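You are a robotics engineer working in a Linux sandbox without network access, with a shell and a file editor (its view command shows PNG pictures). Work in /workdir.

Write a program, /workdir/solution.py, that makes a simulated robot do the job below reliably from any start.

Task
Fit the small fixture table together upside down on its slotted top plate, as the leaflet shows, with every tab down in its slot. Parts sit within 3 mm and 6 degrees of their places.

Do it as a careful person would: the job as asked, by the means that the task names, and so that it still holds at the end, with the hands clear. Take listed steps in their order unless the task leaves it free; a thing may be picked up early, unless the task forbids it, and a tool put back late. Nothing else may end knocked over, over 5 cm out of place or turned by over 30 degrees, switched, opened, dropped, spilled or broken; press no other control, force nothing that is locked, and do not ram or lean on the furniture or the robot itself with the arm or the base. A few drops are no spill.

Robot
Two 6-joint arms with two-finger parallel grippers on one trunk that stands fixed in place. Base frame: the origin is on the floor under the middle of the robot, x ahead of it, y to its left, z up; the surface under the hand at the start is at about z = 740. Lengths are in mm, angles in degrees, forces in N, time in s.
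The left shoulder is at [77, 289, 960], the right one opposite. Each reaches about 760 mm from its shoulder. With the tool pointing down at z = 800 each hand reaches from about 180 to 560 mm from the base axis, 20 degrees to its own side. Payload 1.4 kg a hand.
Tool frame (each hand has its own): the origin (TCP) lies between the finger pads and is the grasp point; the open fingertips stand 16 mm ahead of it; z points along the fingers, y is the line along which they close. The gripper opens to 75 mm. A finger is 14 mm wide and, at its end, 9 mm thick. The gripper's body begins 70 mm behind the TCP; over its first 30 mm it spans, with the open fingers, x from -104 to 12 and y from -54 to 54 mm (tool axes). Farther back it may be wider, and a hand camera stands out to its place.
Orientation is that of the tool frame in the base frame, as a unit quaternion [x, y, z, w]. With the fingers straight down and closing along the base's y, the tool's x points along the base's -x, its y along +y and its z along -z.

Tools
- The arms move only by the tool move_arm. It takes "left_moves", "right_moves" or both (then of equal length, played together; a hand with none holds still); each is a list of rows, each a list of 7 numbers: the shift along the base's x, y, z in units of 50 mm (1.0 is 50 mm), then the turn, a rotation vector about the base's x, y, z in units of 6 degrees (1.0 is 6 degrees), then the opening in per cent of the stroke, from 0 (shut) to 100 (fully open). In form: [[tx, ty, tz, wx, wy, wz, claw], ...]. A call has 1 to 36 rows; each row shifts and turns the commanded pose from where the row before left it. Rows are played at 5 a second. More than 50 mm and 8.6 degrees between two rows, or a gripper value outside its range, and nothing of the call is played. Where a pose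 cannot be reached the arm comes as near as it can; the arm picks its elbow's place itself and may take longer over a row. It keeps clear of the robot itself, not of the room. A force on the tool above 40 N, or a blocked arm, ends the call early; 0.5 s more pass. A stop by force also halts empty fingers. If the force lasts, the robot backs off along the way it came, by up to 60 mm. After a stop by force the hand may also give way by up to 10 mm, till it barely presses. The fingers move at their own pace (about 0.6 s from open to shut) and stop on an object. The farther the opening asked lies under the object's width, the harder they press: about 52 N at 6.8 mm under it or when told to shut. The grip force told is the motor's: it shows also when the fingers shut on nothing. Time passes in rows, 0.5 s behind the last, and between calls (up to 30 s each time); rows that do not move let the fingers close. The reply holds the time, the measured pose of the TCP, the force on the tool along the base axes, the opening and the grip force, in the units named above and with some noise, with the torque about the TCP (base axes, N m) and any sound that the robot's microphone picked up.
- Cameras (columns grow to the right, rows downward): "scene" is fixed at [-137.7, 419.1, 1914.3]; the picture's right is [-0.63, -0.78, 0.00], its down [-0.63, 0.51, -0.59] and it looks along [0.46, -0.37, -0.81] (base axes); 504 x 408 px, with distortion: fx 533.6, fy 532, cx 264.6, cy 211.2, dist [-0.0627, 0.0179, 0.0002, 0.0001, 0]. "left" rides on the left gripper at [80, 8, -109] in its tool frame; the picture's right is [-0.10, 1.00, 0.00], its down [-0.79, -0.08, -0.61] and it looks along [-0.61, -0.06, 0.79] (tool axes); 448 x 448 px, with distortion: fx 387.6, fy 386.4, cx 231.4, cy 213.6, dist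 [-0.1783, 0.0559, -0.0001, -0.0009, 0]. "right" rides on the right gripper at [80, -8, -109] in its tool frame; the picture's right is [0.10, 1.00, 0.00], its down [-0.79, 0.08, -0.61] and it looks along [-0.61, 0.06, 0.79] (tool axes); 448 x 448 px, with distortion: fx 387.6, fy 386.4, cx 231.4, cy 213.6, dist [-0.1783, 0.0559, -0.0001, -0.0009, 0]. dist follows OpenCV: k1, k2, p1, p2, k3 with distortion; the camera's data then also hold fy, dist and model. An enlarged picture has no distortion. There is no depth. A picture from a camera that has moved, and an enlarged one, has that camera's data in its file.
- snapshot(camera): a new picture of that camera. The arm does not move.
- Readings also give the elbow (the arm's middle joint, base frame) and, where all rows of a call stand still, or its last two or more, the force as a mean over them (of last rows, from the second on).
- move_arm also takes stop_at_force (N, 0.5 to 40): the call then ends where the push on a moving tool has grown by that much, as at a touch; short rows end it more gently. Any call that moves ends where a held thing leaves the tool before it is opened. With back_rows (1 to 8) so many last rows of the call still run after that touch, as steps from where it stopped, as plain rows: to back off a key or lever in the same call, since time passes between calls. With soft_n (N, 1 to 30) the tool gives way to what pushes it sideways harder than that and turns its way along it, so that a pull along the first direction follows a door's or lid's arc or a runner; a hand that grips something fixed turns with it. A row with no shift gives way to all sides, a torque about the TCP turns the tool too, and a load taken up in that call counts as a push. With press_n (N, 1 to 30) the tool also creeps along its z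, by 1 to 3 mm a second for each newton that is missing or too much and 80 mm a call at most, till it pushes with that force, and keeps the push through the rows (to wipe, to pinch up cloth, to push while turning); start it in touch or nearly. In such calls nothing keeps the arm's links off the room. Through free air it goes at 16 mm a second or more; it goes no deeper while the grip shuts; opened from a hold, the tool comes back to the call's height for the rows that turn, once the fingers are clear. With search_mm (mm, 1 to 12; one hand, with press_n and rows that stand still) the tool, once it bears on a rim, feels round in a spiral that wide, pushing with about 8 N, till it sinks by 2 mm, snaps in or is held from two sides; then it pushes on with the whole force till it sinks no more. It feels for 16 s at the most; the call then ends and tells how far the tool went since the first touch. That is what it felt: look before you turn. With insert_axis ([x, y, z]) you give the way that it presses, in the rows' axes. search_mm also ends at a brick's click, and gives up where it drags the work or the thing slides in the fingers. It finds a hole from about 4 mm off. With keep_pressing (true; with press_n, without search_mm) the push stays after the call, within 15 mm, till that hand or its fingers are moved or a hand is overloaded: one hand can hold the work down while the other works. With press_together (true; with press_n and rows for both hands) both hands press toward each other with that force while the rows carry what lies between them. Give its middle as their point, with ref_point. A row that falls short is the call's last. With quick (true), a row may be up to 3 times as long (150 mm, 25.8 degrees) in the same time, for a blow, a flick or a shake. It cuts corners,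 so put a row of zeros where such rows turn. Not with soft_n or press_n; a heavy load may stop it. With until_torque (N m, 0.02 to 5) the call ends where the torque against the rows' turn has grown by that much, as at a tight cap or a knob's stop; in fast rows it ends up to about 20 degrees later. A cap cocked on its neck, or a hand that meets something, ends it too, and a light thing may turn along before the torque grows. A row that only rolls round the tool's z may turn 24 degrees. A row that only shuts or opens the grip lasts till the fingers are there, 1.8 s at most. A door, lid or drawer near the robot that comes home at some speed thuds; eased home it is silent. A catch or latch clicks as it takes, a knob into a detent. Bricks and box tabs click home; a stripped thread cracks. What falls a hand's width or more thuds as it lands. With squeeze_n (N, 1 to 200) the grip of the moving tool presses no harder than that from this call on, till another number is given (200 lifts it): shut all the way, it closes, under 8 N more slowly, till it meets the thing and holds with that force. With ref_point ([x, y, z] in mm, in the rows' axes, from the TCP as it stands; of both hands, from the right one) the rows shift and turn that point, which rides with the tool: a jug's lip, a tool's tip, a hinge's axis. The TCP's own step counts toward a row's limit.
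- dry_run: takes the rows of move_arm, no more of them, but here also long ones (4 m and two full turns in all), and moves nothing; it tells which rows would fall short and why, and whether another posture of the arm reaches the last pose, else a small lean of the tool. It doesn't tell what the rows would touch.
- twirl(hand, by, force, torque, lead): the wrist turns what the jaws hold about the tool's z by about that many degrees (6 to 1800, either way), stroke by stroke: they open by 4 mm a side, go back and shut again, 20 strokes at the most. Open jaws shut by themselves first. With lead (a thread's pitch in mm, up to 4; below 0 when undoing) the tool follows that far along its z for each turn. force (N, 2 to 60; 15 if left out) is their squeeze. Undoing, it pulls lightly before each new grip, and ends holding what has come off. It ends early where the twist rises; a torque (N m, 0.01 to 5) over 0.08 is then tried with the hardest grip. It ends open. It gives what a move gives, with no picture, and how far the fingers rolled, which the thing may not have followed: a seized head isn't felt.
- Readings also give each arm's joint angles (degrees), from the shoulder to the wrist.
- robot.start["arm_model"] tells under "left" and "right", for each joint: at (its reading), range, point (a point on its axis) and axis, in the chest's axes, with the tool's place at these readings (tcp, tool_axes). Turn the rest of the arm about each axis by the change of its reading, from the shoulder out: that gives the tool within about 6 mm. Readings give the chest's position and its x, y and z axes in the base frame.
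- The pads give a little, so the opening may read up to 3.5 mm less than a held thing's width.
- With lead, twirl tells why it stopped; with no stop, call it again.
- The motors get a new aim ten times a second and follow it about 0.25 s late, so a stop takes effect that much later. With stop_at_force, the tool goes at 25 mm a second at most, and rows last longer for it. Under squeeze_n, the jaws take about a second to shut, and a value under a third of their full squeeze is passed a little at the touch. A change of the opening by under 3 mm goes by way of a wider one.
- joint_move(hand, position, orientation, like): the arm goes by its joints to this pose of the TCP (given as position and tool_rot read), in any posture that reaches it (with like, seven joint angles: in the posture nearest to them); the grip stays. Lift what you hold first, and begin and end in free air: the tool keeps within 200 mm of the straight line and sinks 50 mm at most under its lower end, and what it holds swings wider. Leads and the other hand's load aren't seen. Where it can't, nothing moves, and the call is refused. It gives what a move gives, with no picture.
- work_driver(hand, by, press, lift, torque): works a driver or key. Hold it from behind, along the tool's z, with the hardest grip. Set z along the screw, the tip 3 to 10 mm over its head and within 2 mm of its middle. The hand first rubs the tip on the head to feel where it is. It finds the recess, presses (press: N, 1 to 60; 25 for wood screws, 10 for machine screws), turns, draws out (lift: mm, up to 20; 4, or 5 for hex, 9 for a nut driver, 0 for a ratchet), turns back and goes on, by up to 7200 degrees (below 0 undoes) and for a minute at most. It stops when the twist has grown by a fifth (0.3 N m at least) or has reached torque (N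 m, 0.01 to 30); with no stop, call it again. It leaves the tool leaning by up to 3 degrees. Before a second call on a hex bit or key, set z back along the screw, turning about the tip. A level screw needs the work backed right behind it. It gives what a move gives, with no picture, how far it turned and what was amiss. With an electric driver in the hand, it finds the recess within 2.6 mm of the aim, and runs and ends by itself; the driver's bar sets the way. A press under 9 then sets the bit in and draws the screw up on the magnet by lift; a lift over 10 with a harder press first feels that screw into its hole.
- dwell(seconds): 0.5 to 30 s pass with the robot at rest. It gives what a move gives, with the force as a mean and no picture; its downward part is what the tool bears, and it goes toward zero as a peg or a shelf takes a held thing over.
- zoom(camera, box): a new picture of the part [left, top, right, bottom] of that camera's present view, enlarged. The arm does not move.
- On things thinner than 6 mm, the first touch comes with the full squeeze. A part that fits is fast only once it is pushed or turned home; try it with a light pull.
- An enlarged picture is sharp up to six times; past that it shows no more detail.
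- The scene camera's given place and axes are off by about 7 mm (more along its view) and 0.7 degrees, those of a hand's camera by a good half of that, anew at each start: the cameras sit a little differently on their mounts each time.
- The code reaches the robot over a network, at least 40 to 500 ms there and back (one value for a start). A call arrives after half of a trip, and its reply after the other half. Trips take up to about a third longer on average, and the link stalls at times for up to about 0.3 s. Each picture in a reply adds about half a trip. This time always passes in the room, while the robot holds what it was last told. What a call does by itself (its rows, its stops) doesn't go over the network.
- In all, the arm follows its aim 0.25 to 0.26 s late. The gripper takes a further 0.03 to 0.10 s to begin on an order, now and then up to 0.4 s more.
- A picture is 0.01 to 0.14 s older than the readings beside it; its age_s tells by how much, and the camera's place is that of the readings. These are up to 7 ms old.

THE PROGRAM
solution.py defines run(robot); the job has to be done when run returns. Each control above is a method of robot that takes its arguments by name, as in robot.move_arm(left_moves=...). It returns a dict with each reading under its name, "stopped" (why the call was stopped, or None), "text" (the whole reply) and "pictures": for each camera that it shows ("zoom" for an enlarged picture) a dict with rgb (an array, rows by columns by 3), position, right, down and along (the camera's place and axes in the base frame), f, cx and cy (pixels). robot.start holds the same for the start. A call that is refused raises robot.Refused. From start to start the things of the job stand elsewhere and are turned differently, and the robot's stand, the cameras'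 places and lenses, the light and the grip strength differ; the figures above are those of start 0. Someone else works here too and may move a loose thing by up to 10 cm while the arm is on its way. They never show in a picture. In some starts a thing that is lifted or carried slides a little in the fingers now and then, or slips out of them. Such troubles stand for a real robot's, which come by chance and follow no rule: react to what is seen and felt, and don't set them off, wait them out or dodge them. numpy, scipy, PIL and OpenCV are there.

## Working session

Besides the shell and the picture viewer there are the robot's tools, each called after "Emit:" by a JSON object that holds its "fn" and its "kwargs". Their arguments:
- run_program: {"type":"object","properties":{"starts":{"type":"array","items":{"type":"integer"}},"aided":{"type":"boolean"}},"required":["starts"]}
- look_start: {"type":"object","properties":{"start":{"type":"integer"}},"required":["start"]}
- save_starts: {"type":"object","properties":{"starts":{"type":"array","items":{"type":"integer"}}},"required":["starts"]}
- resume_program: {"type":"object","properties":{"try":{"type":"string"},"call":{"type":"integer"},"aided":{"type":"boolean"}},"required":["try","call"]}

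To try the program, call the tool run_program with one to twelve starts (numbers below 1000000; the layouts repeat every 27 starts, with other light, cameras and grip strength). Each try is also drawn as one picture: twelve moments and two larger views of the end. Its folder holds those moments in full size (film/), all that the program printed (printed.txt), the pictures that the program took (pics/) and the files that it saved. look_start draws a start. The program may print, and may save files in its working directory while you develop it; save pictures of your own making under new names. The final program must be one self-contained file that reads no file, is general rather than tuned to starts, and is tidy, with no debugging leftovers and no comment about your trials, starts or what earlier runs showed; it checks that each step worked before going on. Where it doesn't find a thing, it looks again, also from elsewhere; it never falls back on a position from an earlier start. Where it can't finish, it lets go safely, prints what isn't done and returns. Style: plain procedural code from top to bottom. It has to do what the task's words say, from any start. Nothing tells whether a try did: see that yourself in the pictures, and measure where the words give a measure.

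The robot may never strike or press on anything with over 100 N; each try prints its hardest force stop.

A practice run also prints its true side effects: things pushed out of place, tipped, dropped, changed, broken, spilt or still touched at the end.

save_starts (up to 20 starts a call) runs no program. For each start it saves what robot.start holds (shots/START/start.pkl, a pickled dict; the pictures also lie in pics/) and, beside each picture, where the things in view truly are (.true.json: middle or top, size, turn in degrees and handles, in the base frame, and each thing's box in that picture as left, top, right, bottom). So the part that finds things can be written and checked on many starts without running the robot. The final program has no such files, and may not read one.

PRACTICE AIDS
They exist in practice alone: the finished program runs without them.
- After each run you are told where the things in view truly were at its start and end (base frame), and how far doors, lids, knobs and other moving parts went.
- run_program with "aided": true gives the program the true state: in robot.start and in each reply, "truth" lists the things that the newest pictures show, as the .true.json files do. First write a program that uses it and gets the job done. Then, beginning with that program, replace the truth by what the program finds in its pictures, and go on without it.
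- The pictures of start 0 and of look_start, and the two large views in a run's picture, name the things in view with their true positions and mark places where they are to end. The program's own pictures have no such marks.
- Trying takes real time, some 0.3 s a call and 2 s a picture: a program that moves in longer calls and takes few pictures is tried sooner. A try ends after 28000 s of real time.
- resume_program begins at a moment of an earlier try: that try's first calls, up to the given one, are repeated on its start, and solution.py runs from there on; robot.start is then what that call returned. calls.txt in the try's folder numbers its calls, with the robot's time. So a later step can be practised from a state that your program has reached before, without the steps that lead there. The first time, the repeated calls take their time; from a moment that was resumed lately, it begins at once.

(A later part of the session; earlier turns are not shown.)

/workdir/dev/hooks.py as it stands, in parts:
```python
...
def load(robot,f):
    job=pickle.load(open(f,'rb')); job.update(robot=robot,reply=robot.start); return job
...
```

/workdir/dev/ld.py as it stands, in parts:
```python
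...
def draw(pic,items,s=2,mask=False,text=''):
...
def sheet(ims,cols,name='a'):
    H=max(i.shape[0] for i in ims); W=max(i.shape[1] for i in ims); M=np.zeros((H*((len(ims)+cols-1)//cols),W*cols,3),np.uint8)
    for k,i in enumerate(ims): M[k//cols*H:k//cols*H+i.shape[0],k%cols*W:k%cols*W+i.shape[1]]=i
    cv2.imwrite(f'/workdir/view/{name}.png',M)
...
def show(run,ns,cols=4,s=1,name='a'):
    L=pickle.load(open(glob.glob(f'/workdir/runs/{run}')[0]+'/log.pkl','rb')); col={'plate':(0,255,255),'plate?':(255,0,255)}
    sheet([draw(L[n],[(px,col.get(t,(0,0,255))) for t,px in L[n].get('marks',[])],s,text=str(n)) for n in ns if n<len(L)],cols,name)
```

```bash
cd /workdir; python3 - <<'E'
import json,glob
f=sorted(glob.glob('shots/0/pics/*scene*.true.json'))[0]
d=json.load(open(f)); th=d['things'] if isinstance(d,dict) else d
for t in th: print({k:v for k,v in t.items() if k!='box'})
E
grep -n -A75 "OFFER" runs/056_start221/log.txt | cut -c1-150 | head -80
```

```text
{'name': 'long rib', 'centre': [504.0, 257.0, 767.0], 'size': [227.0, 5.0, 41.0], 'yaw': 0.0, 'tilt': 0, 'foot_top_z': [746.0, 787.0]}
{'name': 'long rib', 'centre': [504.0, 211.0, 767.0], 'size': [227.0, 5.0, 41.0], 'yaw': 0.0, 'tilt': 0, 'foot_top_z': [746.0, 787.0]}
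{'name': 'cross rib', 'centre': [544.0, -175.0, 767.0], 'size': [147.0, 5.0, 41.0], 'yaw': 0.0, 'tilt': 0, 'foot_top_z': [746.0, 787.0]}
{'name': 'cross rib', 'centre': [544.0, -215.0, 767.0], 'size': [147.0, 5.0, 41.0], 'yaw': 0.0, 'tilt': 0, 'foot_top_z': [746.0, 787.0]}
{'name': 'cross rib', 'centre': [544.0, -255.0, 767.0], 'size': [147.0, 5.0, 41.0], 'yaw': 0.0, 'tilt': 0, 'foot_top_z': [746.0, 787.0]}
{'name': 'cross rib', 'centre': [544.0, -295.0, 767.0], 'size': [147.0, 5.0, 41.0], 'yaw': 0.0, 'tilt': 0, 'foot_top_z': [746.0, 787.0]}
{'name': 'long apron', 'centre': [504.0, 349.0, 767.0], 'size': [227.0, 5.0, 41.0], 'yaw': 0.0, 'tilt': 0, 'foot_top_z': [746.0, 787.0]}
{'name': 'long apron', 'centre': [504.0, 303.0, 767.0], 'size': [227.0, 5.0, 41.0], 'yaw': 0.0, 'tilt': 0, 'foot_top_z': [746.0, 787.0]}
{'name': 'short apron', 'centre': [544.0, -335.0, 767.0], 'size': [157.0, 5.0, 41.0], 'yaw': 0.0, 'tilt': 0, 'foot_top_z': [746.0, 787.0]}
{'name': 'short apron', 'centre': [544.0, -375.0, 767.0], 'size': [157.0, 5.0, 41.0], 'yaw': 0.0, 'tilt': 0, 'foot_top_z': [746.0, 787.0]}
{'name': 'square leg', 'centre': [456.0, -459.0, 785.0], 'size': [32.0, 32.0, 90.0], 'yaw': -9.0, 'tilt': 0, 'foot_top_z': [740.0, 830.0]}
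{'name': 'square leg', 'centre': [593.0, -492.0, 785.0], 'size': [32.0, 32.0, 90.0], 'yaw': 80.0, 'tilt': 0, 'foot_top_z': [740.0, 830.0]}
{'name': 'square leg', 'centre': [372.0, -153.0, 785.0], 'size': [32.0, 32.0, 90.0], 'yaw': 42.0, 'tilt': 0, 'foot_top_z': [740.0, 830.0]}
{'name': 'square leg', 'centre': [423.0, -282.0, 785.0], 'size': [32.0, 32.0, 90.0], 'yaw': -150.0, 'tilt': 0, 'foot_top_z': [740.0, 830.0]}
{'name': 'drive roll', 'centre': [409.0, -625.0, 746.0], 'size': [40.0, 40.0, 12.0], 'yaw': -90.0, 'tilt': 0, 'foot_top_z': [740.0, 752.0]}
{'name': 'drive roll', 'centre': [409.0, -705.0, 746.0], 'size': [40.0, 40.0, 12.0], 'yaw': -90.0, 'tilt': 0, 'foot_top_z': [740.0, 752.0]}
174: 659.1 OFFER  [ 55.8  47.7 116.4 -69.9  97.1  92.3] 40.8 (20, 0.0) [ 433.5 -221.3] False
175- 664.6 offered #77 0.47 [ 5.5  0.7 -1.3 -1.2  1.4 -0.9]
176- 667.6 offered #78 0.45 [-17.6  -1.8   1.4  -1.9   5.2   1.6]
177- 670.7 offered #79 0.37 [-3.8  0.4 -6.  -2.6  5.   0.3]
178- 670.7 MISHAP  a long apron is not seen in the other hand
179----- call 301 FALLEN long apron [413. 132. 788.] pics 80
180- 697.3 fallen #80 0.95 [415.4 126.2 787.8   0.    0.  -61.3]
181- 708.6 plate #81 0.76 343 [-0.1  0.   0.7  0.  -0.1 -0. ] [0.1 0.2 0.3]
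182- 708.6 lying #81 0.92 [417.2 126.8 788.5   0.    0.1 -61.2]
183- 719.6 pinch  [ 1.3 -0.4 -0.7  0.   0.   0.2]
184- 720.6 pinched  [-0.8 -0.9 -0.7 -0.3  0.6  0.1] 40.8
185: 734.5 OFFER  [ 55.6  47.6 116.3 -69.6  96.6  92.3] 40.8 (20, 0.0) [ 433.5 -221.3] False
186- 740.0 offered #82 0.81 [ 3.   1.8  0.1 -0.6 -0.3  0.4]
187- 746.5 above  [ 1.1 -0.1  7.8 -0.2 -1.  -0.1]
188- 748.0 above2  [ 0.9 -0.3  5.5 -0.  -0.6 -0.2]
189- 750.1 grasp  [-0.7  0.3  0.5  0.   0.1 -0.2] 4.4
190- 750.1 held #83 0.40 52 [ 0.  -0.4  0.  -0.  -0.   0.6]
191- 765.5   feel  [ 0.  -7.  27.3 -3.   3.2  0. ] -> [ 9.4 -0.1 35.3 -1.3  1.1  0. ]
192- 767.7   feel  [ 0.  -7.  17.3 -3.   3.2  0. ] -> [ 8.2 -0.  31.9 -1.5  1.5  0.1]
193- 770.8   feel  [ 0.   2.  31.9 -3.   3.2  0. ] -> [ 6.6  6.4 33.7 -2.1  1.9  0.7]
194- 773.8   feel  [ 0.  0. 36.  0.  0.  0.] -> [ 5.5  3.1 35.2 -0.2 -0.3 -0.1]
195- 775.4   feel  [ 0.   7.  27.3  3.  -3.2  0. ] -> [ 6.2  5.2 33.8  2.  -4.1  0.1]
196- 777.6   feel  [ 0.   7.  17.3  3.  -3.2  0. ] -> [ 6.6  4.9 31.8  2.1 -4.5  0. ]
197- 780.7   feel  [ 0.  -2.  31.8  3.  -3.2  0. ] -> [ 7.3 -1.2 33.3  2.5 -4.6  0.5]
198- 782.0   feel  [ 0.   0.8 31.3  0.  -1.   0. ] -> [ 5.4  3.4 33.3  0.4 -2.   0.3]
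199- 784.2   feel  [ 0.   0.8 31.3  0.   0.   0. ] -> [ 4.9  5.5 32.9  0.6 -1.   0.4]
200- 786.3   feel  [ 0.   0.8 30.9  0.   0.   0. ] -> [ 5.2  0.3 32.6 -0.1 -1.  -0.3]
201- 787.8   feel  [0.  0.8 0.  0.  0.  0. ] -> [ 5.9  2.5 29.2  0.1 -1.2  0.1]
202- 790.8   feel  [ 0.  0. 36.  0.  0.  0.] -> [ 3.1  1.4 35.6 -0.1 -0.4 -0.2]
203- 792.5   feel  [ 0.  -7.  27.3 -3.  -3.2  0. ] -> [ 5.9  0.9 33.6 -1.4 -3.7 -0.1]
204- 794.6   feel  [ 0.  -7.  17.3 -3.  -3.2  0. ] -> [ 6.3  0.2 31.5 -1.7 -4.3 -0.2]
205- 797.6   feel  [ 0.   2.  31.5 -3.  -3.2  0. ] -> [ 4.8  8.2 33.  -1.6 -4.6 -0.6]
206- 798.9   feel  [ 0.   6.2 31.   0.  -1.   0. ] -> [ 5.   6.4 32.5 -0.3 -2.2 -0.4]
207- 801.0   feel  [ 0.   6.2 30.5  0.   0.   0. ] -> [ 4.7  4.  32.1 -0.6 -0.9 -0.8]
208- 803.1   feel  [ 0.   6.2 30.1  0.   0.   0. ] -> [ 4.4  8.8 32.6  0.4 -0.9 -0.1]
209- 804.6   feel  [0.  6.2 0.  0.  0.  0. ] -> [ 5.1  6.4 29.1  0.1 -1.  -0.2]
210- 807.6   feel  [ 0.  0. 36.  0.  0.  0.] -> [ 3.4  3.4 35.1  0.1 -0.3 -0.4]
211- 809.4   feel  [ 0.   7.  27.3  3.   3.2  0. ] -> [ 8.7  6.3 34.7  2.6  1.1 -0.3]
212- 811.5   feel  [ 0.   7.  17.3  3.   3.2  0. ] -> [ 8.8  7.  31.5  3.   1.3 -0.1]
213- 814.6   feel  [ 0.  -2.  31.5  3.   3.2  0. ] -> [ 8.1  0.6 32.6  3.6  1.8 -0.7]
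214- 815.9   feel  [ 0.   2.6 30.6  0.   1.   0. ] -> [ 8.8  4.9 33.2  0.9 -0.1 -0.6]
215- 818.0   feel  [ 0.   2.6 31.2  0.   0.   0. ] -> [ 9.3  6.8 32.9  0.9 -1.7 -0.5]
216- 820.1   feel  [ 0.   2.6 30.9  0.   0.   0. ] -> [ 9.6  1.7 32.6 -0.2 -1.8 -0.5]
217- 821.6   feel  [0.  2.6 0.  0.  0.  0. ] -> [ 9.2  5.  28.6  0.1 -1.8 -0.4]
218- 824.6   feel  [ 0.  0. 36.  0.  0.  0.] -> [ 4.9  2.3 35.   0.2 -0.9 -0.1]
219- 824.6 MISHAP  a long apron does not go into a groove
220- 830.8   feel  [ 0.  -7.  27.3 -3.   3.2  0. ] -> [ 0.1 -0.4 26.7 -2.   2.7  0.3]
221- 833.0   feel  [ 0.  -7.  17.3 -3.   3.2  0. ] -> [ 0.2 -1.1 21.3 -2.4  3.1  0.4]
222- 836.1   feel  [ 0.   2.  21.3 -3.   3.2  0. ] -> [-1.1  3.3 20.8 -2.8  3.7  0.7]
223- 837.4   feel  [ 0.   1.3 18.8  0.   1.   0. ] -> [-1.4 -1.2 17.2 -1.4  1.5 -0. ]
224- 839.5   feel  [ 0.   1.3 15.2  0.   0.   0. ] -> [-1.2 -2.5 16.  -1.3  0.5  0.1]
225- 841.6   feel  [ 0.   1.3 14.   0.   0.   0. ] -> [-1.7  1.5 16.3 -0.5  0.3  0.2]
226- 843.3   feel  [0.  1.3 0.  0.  0.  0. ] -> [-1.2 -1.6 14.3 -0.9  0.3 -0.1]
227- 846.4   feel  [ 0.  0. 36.  0.  0.  0.] -> [-2.7 -1.  27.7 -0.4  1.  -0. ]
228- 848.1   feel  [ 0.   7.  27.3  3.  -3.2  0. ] -> [-3.4  1.1 21.2  1.4 -2.1  0.3]
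229- 850.4   feel  [ 0.   7.  17.3  3.  -3.2  0. ] -> [-3.   0.7 17.7  1.4 -2.6  0.3]
230- 853.5   feel  [ 0.  -2.  17.7  3.  -3.2  0. ] -> [-1.3 -3.6 16.1  2.  -2.9  0.3]
231- 854.8   feel  [ 0.  -1.6 14.1  0.  -1.   0. ] -> [-2.4 -0.8 15.6  0.3 -0.7  0.1]
232- 857.0   feel  [ 0.  -1.6 13.6  0.   0.   0. ] -> [-3.   2.2 15.7  0.2  0.5  0.6]
233- 859.1   feel  [ 0.  -1.6 13.7  0.   0.   0. ] -> [-2.6 -2.5 15.3 -0.5  0.7 -0. ]
234- 860.6   feel  [ 0.  -1.6  0.   0.   0.   0. ] -> [-2.4 -1.2 14.3 -0.2  0.7  0.2]
235- 863.6   feel  [ 0.  0. 36.  0.  0.  0.] -> [-3.5 -1.  27.3 -0.3  1.   0.1]
236- 865.3   feel  [ 0.  -7.  27.3 -3.  -3.2  0. ] -> [-0.4 -1.8 23.7 -2.  -2.6  0.2]
237- 867.5   feel  [ 0.  -7.  17.3 -3.  -3.2  0. ] -> [-0.1 -2.2 19.7 -2.  -3.   0.2]
238- 870.6   feel  [ 0.   2.  19.7 -3.  -3.2  0. ] -> [-0.5  2.1 19.3 -2.9 -3.   0.1]
239- 871.9   feel  [ 0.   0.1 17.3  0.  -1.   0. ] -> [-1.2 -1.4 16.5 -0.4 -0.9  0. ]
240- 874.0   feel  [ 0.   0.1 14.5  0.   0.   0. ] -> [-1.4 -3.  15.6 -0.7  0.4 -0.3]
241- 876.1   feel  [ 0.   0.1 13.6  0.   0.   0. ] -> [-2.4  2.  15.7 -0.   0.5  0.4]
242- 877.6   feel  [0.  0.1 0.  0.  0.  0. ] -> [-1.7 -0.4 14.3 -0.2  0.4  0.2]
243- 880.6   feel  [ 0.  0. 36.  0.  0.  0.] -> [-3.5 -0.9 28.6 -0.6  0.9  0.1]
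244- 882.3   feel  [ 0.   7.  27.3  3.   3.2  0. ] -> [-2.6  1.1 25.1  1.1  3.5  0.3]
245- 884.5   feel  [ 0.   7.  17.3  3.   3.2  0. ] -> [-2.8  0.9 19.7  1.5  3.6  0.3]
246- 887.6   feel  [ 0.  -2.  19.7  3.   3.2  0. ] -> [-3.9 -3.6 17.2  2.3  4.2 -0.1]
247- 888.9   feel  [ 0.  -1.6 15.2  0.   1.   0. ] -> [-4.1 -0.6 16.   0.5  2.3  0.2]
248- 891.0   feel  [ 0.  -1.6 14.   0.   0.   0. ] -> [-3.4  1.1 15.9  0.5  0.8  0.2]
249- 893.1   feel  [ 0.  -1.6 13.9  0.   0.   0. ] -> [-2.2 -3.  15.8 -0.5  0.5  0.1]
250- 894.6   feel  [ 0.  -1.6  0.   0.   0.   0. ] -> [-2.7 -1.8 13.8 -0.2  0.6  0.1]
251- 897.6   feel  [ 0.  0. 36.  0.  0.  0.] -> [-3.7 -1.2 28.2 -0.3  1.1  0.1]
252- 897.6 MISHAP  a long apron does not go into a groove
253- 903.8   feel  [ 0.  -7.  27.3 -3.   3.2  0. ] -> [ 4.4 -3.2 33.  -2.2  2.2 -0. ]
```

```bash
cd /workdir; python3 - <<'E'
import pickle,numpy as np,glob
np.set_printoptions(precision=1,suppress=True)
fs=sorted(glob.glob('runs/056_start221/states/*.pkl'),key=lambda f:int(f.split('/')[-1][:-4])); print([f.split('/')[-1] for f in fs])
j=pickle.load(open('runs/056_start221/states/301.pkl','rb'))
y=lambda T:np.degrees(np.arctan2(T[1,0],T[0,0]))
print('plate',j['plate'][:3,3],y(j['plate']))
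for g in j['grooves']: print('g',g[:3,3],round(y(g)))
for p in j['loose']: print(p['kind'],p['pose'][:3,3],round(y(p['pose'])))
print([p['kind'] for p in j['fitted']])
E
ls runs/056_start221/film; sed -n 253,275p runs/056_start221/log.txt | cut -c1-130
```

```text
['58.pkl', '72.pkl', '85.pkl', '113.pkl', '140.pkl', '154.pkl', '175.pkl', '197.pkl', '221.pkl', '270.pkl', '278.pkl', '301.pkl', '429.pkl', '454.pkl', '480.pkl', '503.pkl', '518.pkl', '546.pkl', '572.pkl', '596.pkl', '620.pkl', '644.pkl']
plate [396.8  89.2 746.7] -3.493542292521937
g [ 440.6 -101.9  787.5] -4
g [ 433.5 -221.3  787.5] -4
g [ 435.7 -182.1  787.5] -4
g [ 437.6 -141.5  787.5] -4
g [ 430.  -301.6  787.5] -4
g [ 432.2 -261.9  787.5] -4
g [433.2 426.1 787.5] -3
g [431.1 379.3 787.5] -3
g [422.7 287.5 787.5] -4
g [426.  333.6 787.5] -4
leg [235.3 -83.8 830. ] 55
leg [556.8  67.9 830. ] -5
leg [ 227.5 -320.6  830. ] 49
leg [ 336.1 -448.2  830. ] 25
short apron [ 430.  -301.6  787.5] -4
short apron [ 432.2 -261.9  787.5] -4
long apron [431.1 379.3 787.5] -3
['long rib', 'long rib', 'cross rib', 'cross rib', 'cross rib', 'cross rib']
00_0s.png
01_56s.png
02_114s.png
03_211s.png
04_265s.png
05_367s.png
06_455s.png
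07_633s.png
08_786s.png
09_1102s.png
10_1294s.png
11_1466s.png
 903.8   feel  [ 0.  -7.  27.3 -3.   3.2  0. ] -> [ 4.4 -3.2 33.  -2.2  2.2 -0. ]
 906.0   feel  [ 0.  -7.  17.3 -3.   3.2  0. ] -> [ 4.6 -2.8 30.1 -2.3  2.3 -0. ]
 909.1   feel  [ 0.   2.  30.1 -3.   3.2  0. ] -> [-11.7   2.3  20.   -2.7   5.7   0.4]
 910.4   feel  [ 0.   0.3 18.   0.   1.   0. ] -> [-8.2 -2.  15.9 -1.2  3.  -0. ]
 912.5   feel  [ 0.   0.3 13.9  0.   0.   0. ] -> [-7.5 -3.2 15.3 -1.2  1.7  0. ]
 914.7   feel  [ 0.   0.3 13.3  0.   0.   0. ] -> [-8.3  0.7 15.5 -0.5  1.4  0.2]
 916.2   feel  [0.  0.3 0.  0.  0.  0. ] -> [-7.8 -2.1 13.2 -0.7  1.6  0.1]
---- call 429
 964.4 MOVE  long apron left (20, 0.0) [430.7 378. ] [472.6  84.6] seat 
 987.7 inspect #100 long apron 1.00 [2. 3. 0. 0. 0. 0.] [-1.4  0.5  1.  -0.  -0.2  0.2]
 993.0 above  [-0.5 -0.1  2.   0.3 -0.3 -0.3]
 994.9 grasp  [ 1.4  0.1  0.3  0.3 -0.  -0.1] 4.0
 994.9 held #101 0.85 111 [-0.  -0.1  0.  -0.   0.  -0.1]
1002.1 held #102 0.95 123 [-0.  -0.2 -0.   0.   0.   0.1]
1002.1 plate #102 0.94 196 [-0.5 -2.5  0.3  0.1  0.  -0.2] [0.1 0.2 0.3]
1004.1   feel  [-7.   7.  22.3 -2.5  3.2  0. ] -> [-7.3  5.3 22.2 -3.1  3.2  0.1]
1006.9   feel  [-7.   0.   9.3 -2.5  3.2  0. ] -> [-9.  -1.8  8.3 -3.4  3.8  0.1]
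1010.0   feel  [ 2.   0.   7.3 -2.5  3.2  0. ] -> [ 1.3 -1.7  5.9 -3.5  2.8 -0.2]
1011.2   feel  [0.  0.  3.9 0.  1.  0. ] -> [-1.3  0.2  2.9 -0.4  1.6  0. ]
1013.3   feel  [0.  0.  0.9 0.  0.  0. ] -> [-0.4 -2.   1.7 -0.7 -0.1  0.2]
1014.8   feel  [ 0.   0.  -0.3  0.   0.   0. ] -> [-0.7 -0.8  1.8 -0.6 -0.1  0.2]
1014.8 plate #103 0.85 138 [-0.   0.3 -0.5  0.1  0.1 -0. ] [0.1 0.1 0.1]
1014.8 held #103 0.99 129 [ 0.  -0.1 -0.   0.  -0.   0. ]
```

```bash
cd /workdir; cat dev/ld.py | head -50; python3 - <<'E'
exec(open('dev/ld.py').read())
show('runs/056_start221',[77,78,82,83],2,1.6)
E
```

```text
import glob,pickle,sys,os,time
os.environ['OMP_NUM_THREADS']='1'
for f in sorted(glob.glob('/workdir/src/[1-8]*.py')): exec(compile(open(f).read(),f,'exec'))
np.set_printoptions(precision=2,suppress=True,linewidth=170)
def start_of(i): return pickle.load(open(f'/workdir/shots/{i}/start.pkl','rb'))
def log_of(n): return pickle.load(open(glob.glob(f'/workdir/runs/{n:03d}_*/log.pkl')[0],'rb'))
def draw(pic,items,s=2,mask=False,text=''):
    im=cv2.resize(pic['rgb'][:,:,::-1],None,fx=s,fy=s,interpolation=cv2.INTER_CUBIC)
    if mask:
        cs,_=cv2.findContours(cv2.resize(pic['hidden'].astype(np.uint8),None,fx=s,fy=s,interpolation=0),cv2.RETR_LIST,cv2.CHAIN_APPROX_NONE); cv2.drawContours(im,cs,-1,(255,0,255),1)
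    for px,col in items:
        for u in px:
            if np.isfinite(u).all(): cv2.circle(im,tuple((((u+.5)*s-.5)*8).astype(int).tolist()),8,col,-1,cv2.LINE_AA,3)
    if text: cv2.putText(im,text,(3,14),0,0.45,(0,255,255),1)
    return im
def sheet(ims,cols,name='a'):
    H=max(i.shape[0] for i in ims); W=max(i.shape[1] for i in ims); M=np.zeros((H*((len(ims)+cols-1)//cols),W*cols,3),np.uint8)
    for k,i in enumerate(ims): M[k//cols*H:k//cols*H+i.shape[0],k%cols*W:k%cols*W+i.shape[1]]=i
    cv2.imwrite(f'/workdir/view/{name}.png',M)
import json
def pic_of(run,name,arm=None,opening=5):
    f=glob.glob(f'/workdir/runs/{run}*/pics/{name}.json')[0]; p=json.load(open(f)); p['rgb']=cv2.imread(f[:-4]+'png')[:,:,::-1].copy()
    if arm:
        prepare(p,arm,opening); p['read']=camera_pose(p)@inv(arm['mount']); p['camera']=to_true(arm,p['read'])@true_mount(arm)
    return p
def run_of(pattern):
    d=glob.glob(f'/workdir/runs/{pattern}')[0]; return pickle.load(open(d+'/state2.pkl' if os.path.exists(d+'/state2.pkl') else d+'/state.pkl','rb')),pickle.load(open(d+'/log.pkl','rb'))
def ready(job,p,recal=True):
    arm=[a for a in job['arms'] if a['side']==p['side']][0]; p=dict(p); prepare(p,arm,p['opening'])
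    if recal: p['camera']=model_pose(arm,p['joints'],joint_load(dict(arm,held=p.get('held')),p['joints']),arm['errors'])@true_mount(arm)
    return arm,p
def NOTE(*a): pass
def show(run,ns,cols=4,s=1,name='a'):
    L=pickle.load(open(glob.glob(f'/workdir/runs/{run}')[0]+'/log.pkl','rb')); col={'plate':(0,255,255),'plate?':(255,0,255)}
    sheet([draw(L[n],[(px,col.get(t,(0,0,255))) for t,px in L[n].get('marks',[])],s,text=str(n)) for n in ns if n<len(L)],cols,name)Traceback (most recent call last):
  File "<stdin>", line 2, in <module>
  File "<string>", line 34, in show
IndexError: list index out of range
```

```bash
cd /workdir; python3 - <<'E'
exec(open('dev/ld.py').read())
show('056_start221',[77,78,82,83],2,1.6)
E
```

```text
(no output)
```

View /workdir/view/a.png

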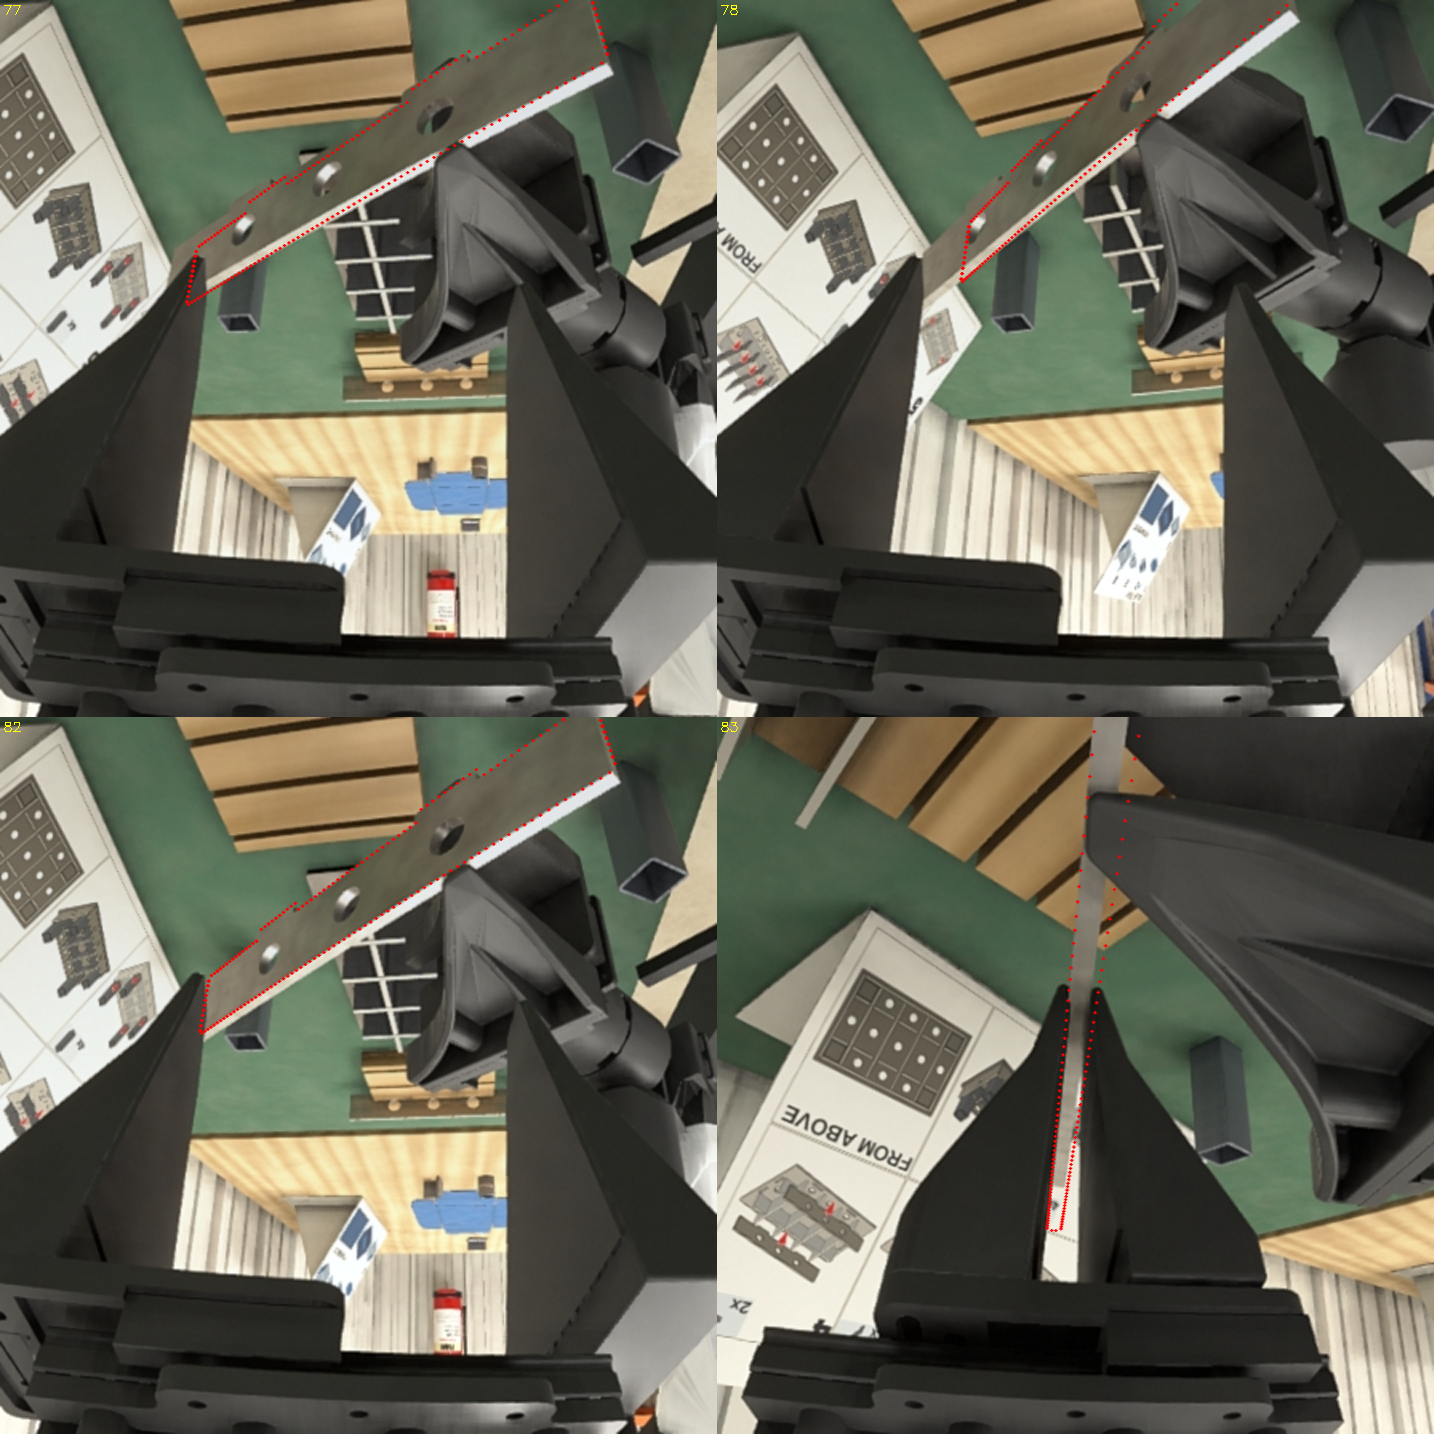

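```bash
cd /workdir; for f in $(grep -l "OFFER" runs/0[45]*/log.txt); do echo "== $f"; grep -A7 "OFFER" $f | grep "OFFER\|offered\|above\|grasp\| held\|MISHAP" | cut -c9-100 | awk '{ if ($1=="OFFER") print "  --",$(NF-5),$(NF-4); else printf "%s; ", $0 } END {print ""}' | tr -s ' ' | cut -c1-330; done 2>/dev/null | tail -70
```

```text
== runs/045_start2/log.txt
FFER [ 55.8 46.2 114.8 -81.5 87.2 -86.4] 0.0 (12, 0.0) [ 439.3 -161.5] False; ffered #4 0.08 [-13.6 4. 5.9 -0.9 3.1 -0.3]; ffered #5 0.26 [ 8.7 8.5 10.6 1.2 -2.2 -0.3]; pose is out of the right arm's reach; 
== runs/046_start2/log.txt
FFER [ 55.7 47.1 115.8 -76.8 86.8 -86.8] 40.7 (12, 0.0) [ 439.3 -161.5] False; ffered #5 0.76 [-5.2 -0.5 -0.2 -0.1 -0.3 -0. ]; bove [ 0.5 0.2 6.6 0.1 -0.7 0.2]; bove2 [ 0.1 1.2 5.8 0.2 -0.5 0.3]; rasp [ 0.1 -0.8 -1.8 0.1 0. 0.9] 4.2; eld #6 0.50 60 [ 0. -0.2 -0. -0. -0. 0.5]; he left arm was stopped: stopped in row 1 (left hand)
== runs/047_start2/log.txt
FFER [ 70.8 48.5 112.5 -74.9 101.6 -86.4] 41.2 (12, 0.0) [ 439.3 -161.5] False; ffered #6 0.76 [-0.6 -1.2 -1.9 -0.5 0.6 0. ]; bove [-0.6 0.1 4.7 0.1 -0.4 0.1]; rasp [ 0.4 0.8 0.4 0.2 -0.1 -0.1] 4.7; eld #7 0.71 85 [-0. 0.1 -0. -0. -0. -0.2]; 
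== runs/053_start12/log.txt
FFER [ 68.9 48.6 112.9 -72.6 97.9 -87.5] 41.1 (20, 0.0) [360.7 64. ] True; ffered #73 0.91 [-2. -6.9 0.8 1.3 1.1 -2.8]; bove [0.6 1.2 4.5 0.1 0. 0.1]; rasp [-0.4 0.1 -0.4 0.1 0. -0.1] 4.1; eld #74 0.63 83 [-0. 0.2 -0. -0. 0. 0.1]; eld #75 0.79 104 [-0. 0.1 -0. -0. 0. 0.2]; 
== runs/053_start3/log.txt
FFER [ 65.8 47.3 116.7 -73.7 88.2 -88.1] 35.4 (20, 0.0) [442.2 226.8] True; ffered #72 0.86 [-2.9 -0.2 -0.5 0.2 -1.1 0.2]; bove [-0.8 -0.8 4.7 -0.2 -0.3 -0.3]; rasp [ 0.9 -0.4 0.4 -0.1 -0.2 0.1] 4.4; eld #73 0.54 56 [ 0. -0.1 -0. 0. -0. 0.1]; eld #74 0.51 53 [-0. -0.2 -0. 0. -0. -0.4]; 
== runs/056_start221/log.txt
FFER [ 55.8 47.7 116.4 -69.9 97.1 92.3] 40.8 (20, 0.0) [ 433.5 -221.3] False; ffered #77 0.47 [ 5.5 0.7 -1.3 -1.2 1.4 -0.9]; ffered #78 0.45 [-17.6 -1.8 1.4 -1.9 5.2 1.6]; ffered #79 0.37 [-3.8 0.4 -6. -2.6 5. 0.3]; ISHAP a long apron is not seen in the other hand; FFER [ 55.6 47.6 116.3 -69.6 96.6 92.3] 40.8 (20, 0.0) [ 433.5 -
== runs/056_start230/log.txt
FFER [ 58.9 47.6 115.6 -71.3 96.2 90.2] 40.7 (20, 0.0) [459.3 211.1] False; ffered #79 0.87 [ 4.4 3.8 0.1 -1.4 1.6 3.1]; bove [-0.8 0.3 3.9 0. -0.5 -0. ]; rasp [-0.1 -0.8 -0.6 -0.2 0. -0. ] 4.2; eld #80 0.71 71 [ 0. -0.1 -0. 0. -0. -0.2]; 
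== runs/056_start234/log.txt
FFER [ 57.7 47.4 116.5 -73.6 94.9 90.7] 40.8 (20, 0.0) [ 533.3 -303.8] False; ffered #67 0.91 [ 0.9 -0.9 -1.4 0.1 0.6 -1.3]; bove [ 0.9 1. 8.2 0.2 -0.5 0.1]; bove2 [ 1.1 0.8 4.5 0.1 -0.6 0.1]; rasp [-1.5 0.2 -1.2 0.3 0.3 0.4] 4.8; eld #68 0.45 59 [-0. 0.1 0. 0. -0. 1. ]; 
```

```bash
cd /workdir; for r in 047_start2 056_start230 056_start234 053_start12 053_start3; do echo == $r; grep -A24 "OFFER" runs/$r/log.txt | grep "feel\|SEEN" | head -9 | cut -c1-110; done; python3 - <<'E'
exec(open('dev/ld.py').read())
ims=[]
for r,ns in (('056_start234',[67,68]),('056_start230',[79,80]),('053_start3',[72,73])):
    L=pickle.load(open(f'runs/{r}/log.pkl','rb'))
    ims+=[draw(L[n],[(px,(0,0,255)) for t,px in L[n].get('marks',[])],1.2,text=r+str(n)) for n in ns]
sheet(ims[::2]+ims[1::2],3)
E
```

```text
== 047_start2
 417.6   feel  [ 0.  -7.  27.  -3.   3.2  0. ] -> [ 9.2 -1.5 42.  -1.9  0.8 -0.1]
 419.8   feel  [ 0.  -7.  17.  -3.   3.2  0. ] -> [ 9.2 -0.7 40.3 -2.1  1.   0.2]
 422.8   feel  [ 0.   2.  40.3 -3.   3.2  0. ] -> [-4.2 12.3 27.8 -1.7  4.6  1.2]
 425.7   feel  [ 0.  0. 36.  0.  0.  0.] -> [-1.9  3.5 29.9 -0.1  0.6 -0.1]
 427.3   feel  [ 0.   7.  27.   3.  -3.2  0. ] -> [ 0.4  6.9 26.7  2.4 -3.1 -0. ]
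 429.4   feel  [ 0.   7.  17.   3.  -3.2  0. ] -> [ 0.5  6.8 25.5  2.3 -3.4  0.1]
 432.5   feel  [ 0.  -2.  25.5  3.  -3.2  0. ] -> [ 1.   2.  25.9  3.2 -3.3 -0. ]
 433.7   feel  [ 0.   4.  23.9  0.  -1.   0. ] -> [-1.   6.1 25.1  1.1 -0.6 -0.2]
 435.8   feel  [ 0.   4.  23.1  0.   0.   0. ] -> [-1.5  9.2 25.   0.8  0.5  0.4]
== 056_start230
 514.1   feel  [ 0.   7.  27.8  3.   3.8  0. ] -> [-0.2  5.8 27.2  2.7  3.8 -0. ]
 516.3   feel  [ 0.   7.  17.8  3.   3.8  0. ] -> [-0.9  5.7 19.1  2.9  3.9 -0.2]
 519.4   feel  [ 0.  -2.  19.1  3.   3.8  0. ] -> [-13.1  -3.6   7.2   2.7   6.6  -0.7]
 520.6   feel  [ 0.  -1.6  5.2  0.   1.1  0. ] -> [-5.5 -0.5  1.4  1.2  2.3  0. ]
 522.8   feel  [ 0.  -1.6 -0.6  0.   0.   0. ] -> [-0.4  0.7  0.4  0.6  0.1 -0.1]
 524.2   feel  [ 0.  -1.6  0.   0.   0.   0. ] -> [-1.  -1.7  0.1  0.1  0.4 -0.3]
 613.7   feel  [ 0.   0.  44.5  0.   0.   0. ] -> [-1.   0.2 45.7  0.  -0.2 -0. ]
 615.8   feel  [ 0.   0.  29.5  0.   0.   0. ] -> [-1.9  0.6 21.7 -0.5  0.4 -0. ]
 619.8   feel  [0.  0.  6.7 0.  0.  0. ] -> [-0.6  0.3 -0.3 -0.  -0.1 -0.2]
== 056_start234
 578.3   feel  [ 0.  -7.  27.3 -3.   3.2  0. ] -> [ 4.8 -5.6 31.9 -2.4  2.1 -0.3]
 580.5   feel  [ 0.  -7.  17.3 -3.   3.2  0. ] -> [ 7.  -5.  28.8 -2.5  1.8 -0.2]
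 583.5   feel  [ 0.   2.  28.8 -3.   3.2  0. ] -> [ 1.2  3.1 27.5 -2.7  3.1  0.4]
 584.8   feel  [ 0.   1.1 25.5  0.   1.   0. ] -> [ 1.3 -1.2 29.2 -0.5  0.9 -0.3]
 587.0   feel  [ 0.   1.1 27.2  0.   0.   0. ] -> [ 1.1 -3.3 28.6 -0.6 -0.1 -0.3]
 589.2   feel  [ 0.   1.1 26.6  0.   0.   0. ] -> [ 1.5  2.2 28.7  0.5 -0.  -0.1]
 590.7   feel  [0.  1.1 0.  0.  0.  0. ] -> [ 4.3  0.3 22.7  0.3 -0.7 -0.4]
 593.7   feel  [ 0.  0. 36.  0.  0.  0.] -> [-1.9 -0.7 29.2 -0.   0.8 -0.2]
 595.4   feel  [ 0.   7.  27.3  3.  -3.2  0. ] -> [-1.6  0.3 27.8  1.7 -2.6 -0.3]
== 053_start12
 481.4   feel  [-7.   7.  22.3 -2.5  3.2  0. ] -> [-6.5  6.8 21.8 -2.5  3.2 -0.2]
 484.2   feel  [-7.   0.   9.3 -2.5  3.2  0. ] -> [-5.7 -9.7 10.1 -4.2  2.9 -0.8]
 484.2   SEEN  [-2.9 -8.1 11.2 -4.3  2.7 -0.5]
 487.8   feel  [ 0.   6.  55.5  0.   0.   0. ] -> [-1.3  7.2 46.9  0.5  0.4  0.2]
 487.8   SEEN  [-3.   5.9 46.7  0.6  0.7  0.1]
 489.9   feel  [ 7.   7.  22.3 -2.5 -3.2  0. ] -> [ 6.1  6.2 20.1 -2.4 -3.   0.1]
 492.8   feel  [ 7.   0.   9.3 -2.5 -3.2  0. ] -> [ 10.9 -10.3  13.6  -4.7  -4.   -0.1]
 492.8   SEEN  [13.7 -9.5 14.9 -4.8 -4.2  0. ]
 496.3   feel  [ 0.   6.  55.5  0.   0.   0. ] -> [-0.1  5.5 49.   0.2  0.3  0.1]
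== 053_start3
 409.4   feel  [-5.   7.  20.9 -2.5  3.8  0. ] -> [-4.5  8.1 20.6 -1.9  3.8  0.6]
 412.2   feel  [-5.   0.   7.9 -2.5  3.8  0. ] -> [-2.2 -8.3 10.3 -3.7  3.3 -0.5]
 412.2   SEEN  [-1.2 -5.8 10.5 -3.7  3.2 -0.3]
 415.6   feel  [ 0.   6.  55.5  0.   0.   0. ] -> [-2.3  6.1 50.3  0.3  0.6  0.4]
 415.6   SEEN  [-2.7  4.7 49.7  0.4  0.7  0.2]
 417.6   feel  [ 7.   7.  20.9 -2.5 -3.8  0. ] -> [ 7.5  8.  20.7 -2.1 -3.6  0.3]
 420.4   feel  [ 7.   0.   7.9 -2.5 -3.8  0. ] -> [ 8.3 -6.4  9.4 -3.4 -3.8 -0.2]
 423.5   feel  [-2.   0.   8.4 -2.5 -3.8  0. ] -> [-5.1 -6.2  8.5 -3.6 -2.9 -0.1]
 424.8   feel  [ 0.   0.   6.5  0.  -1.1  0. ] -> [-3.2 -4.7  7.4 -0.9 -0.9  0. ]
```

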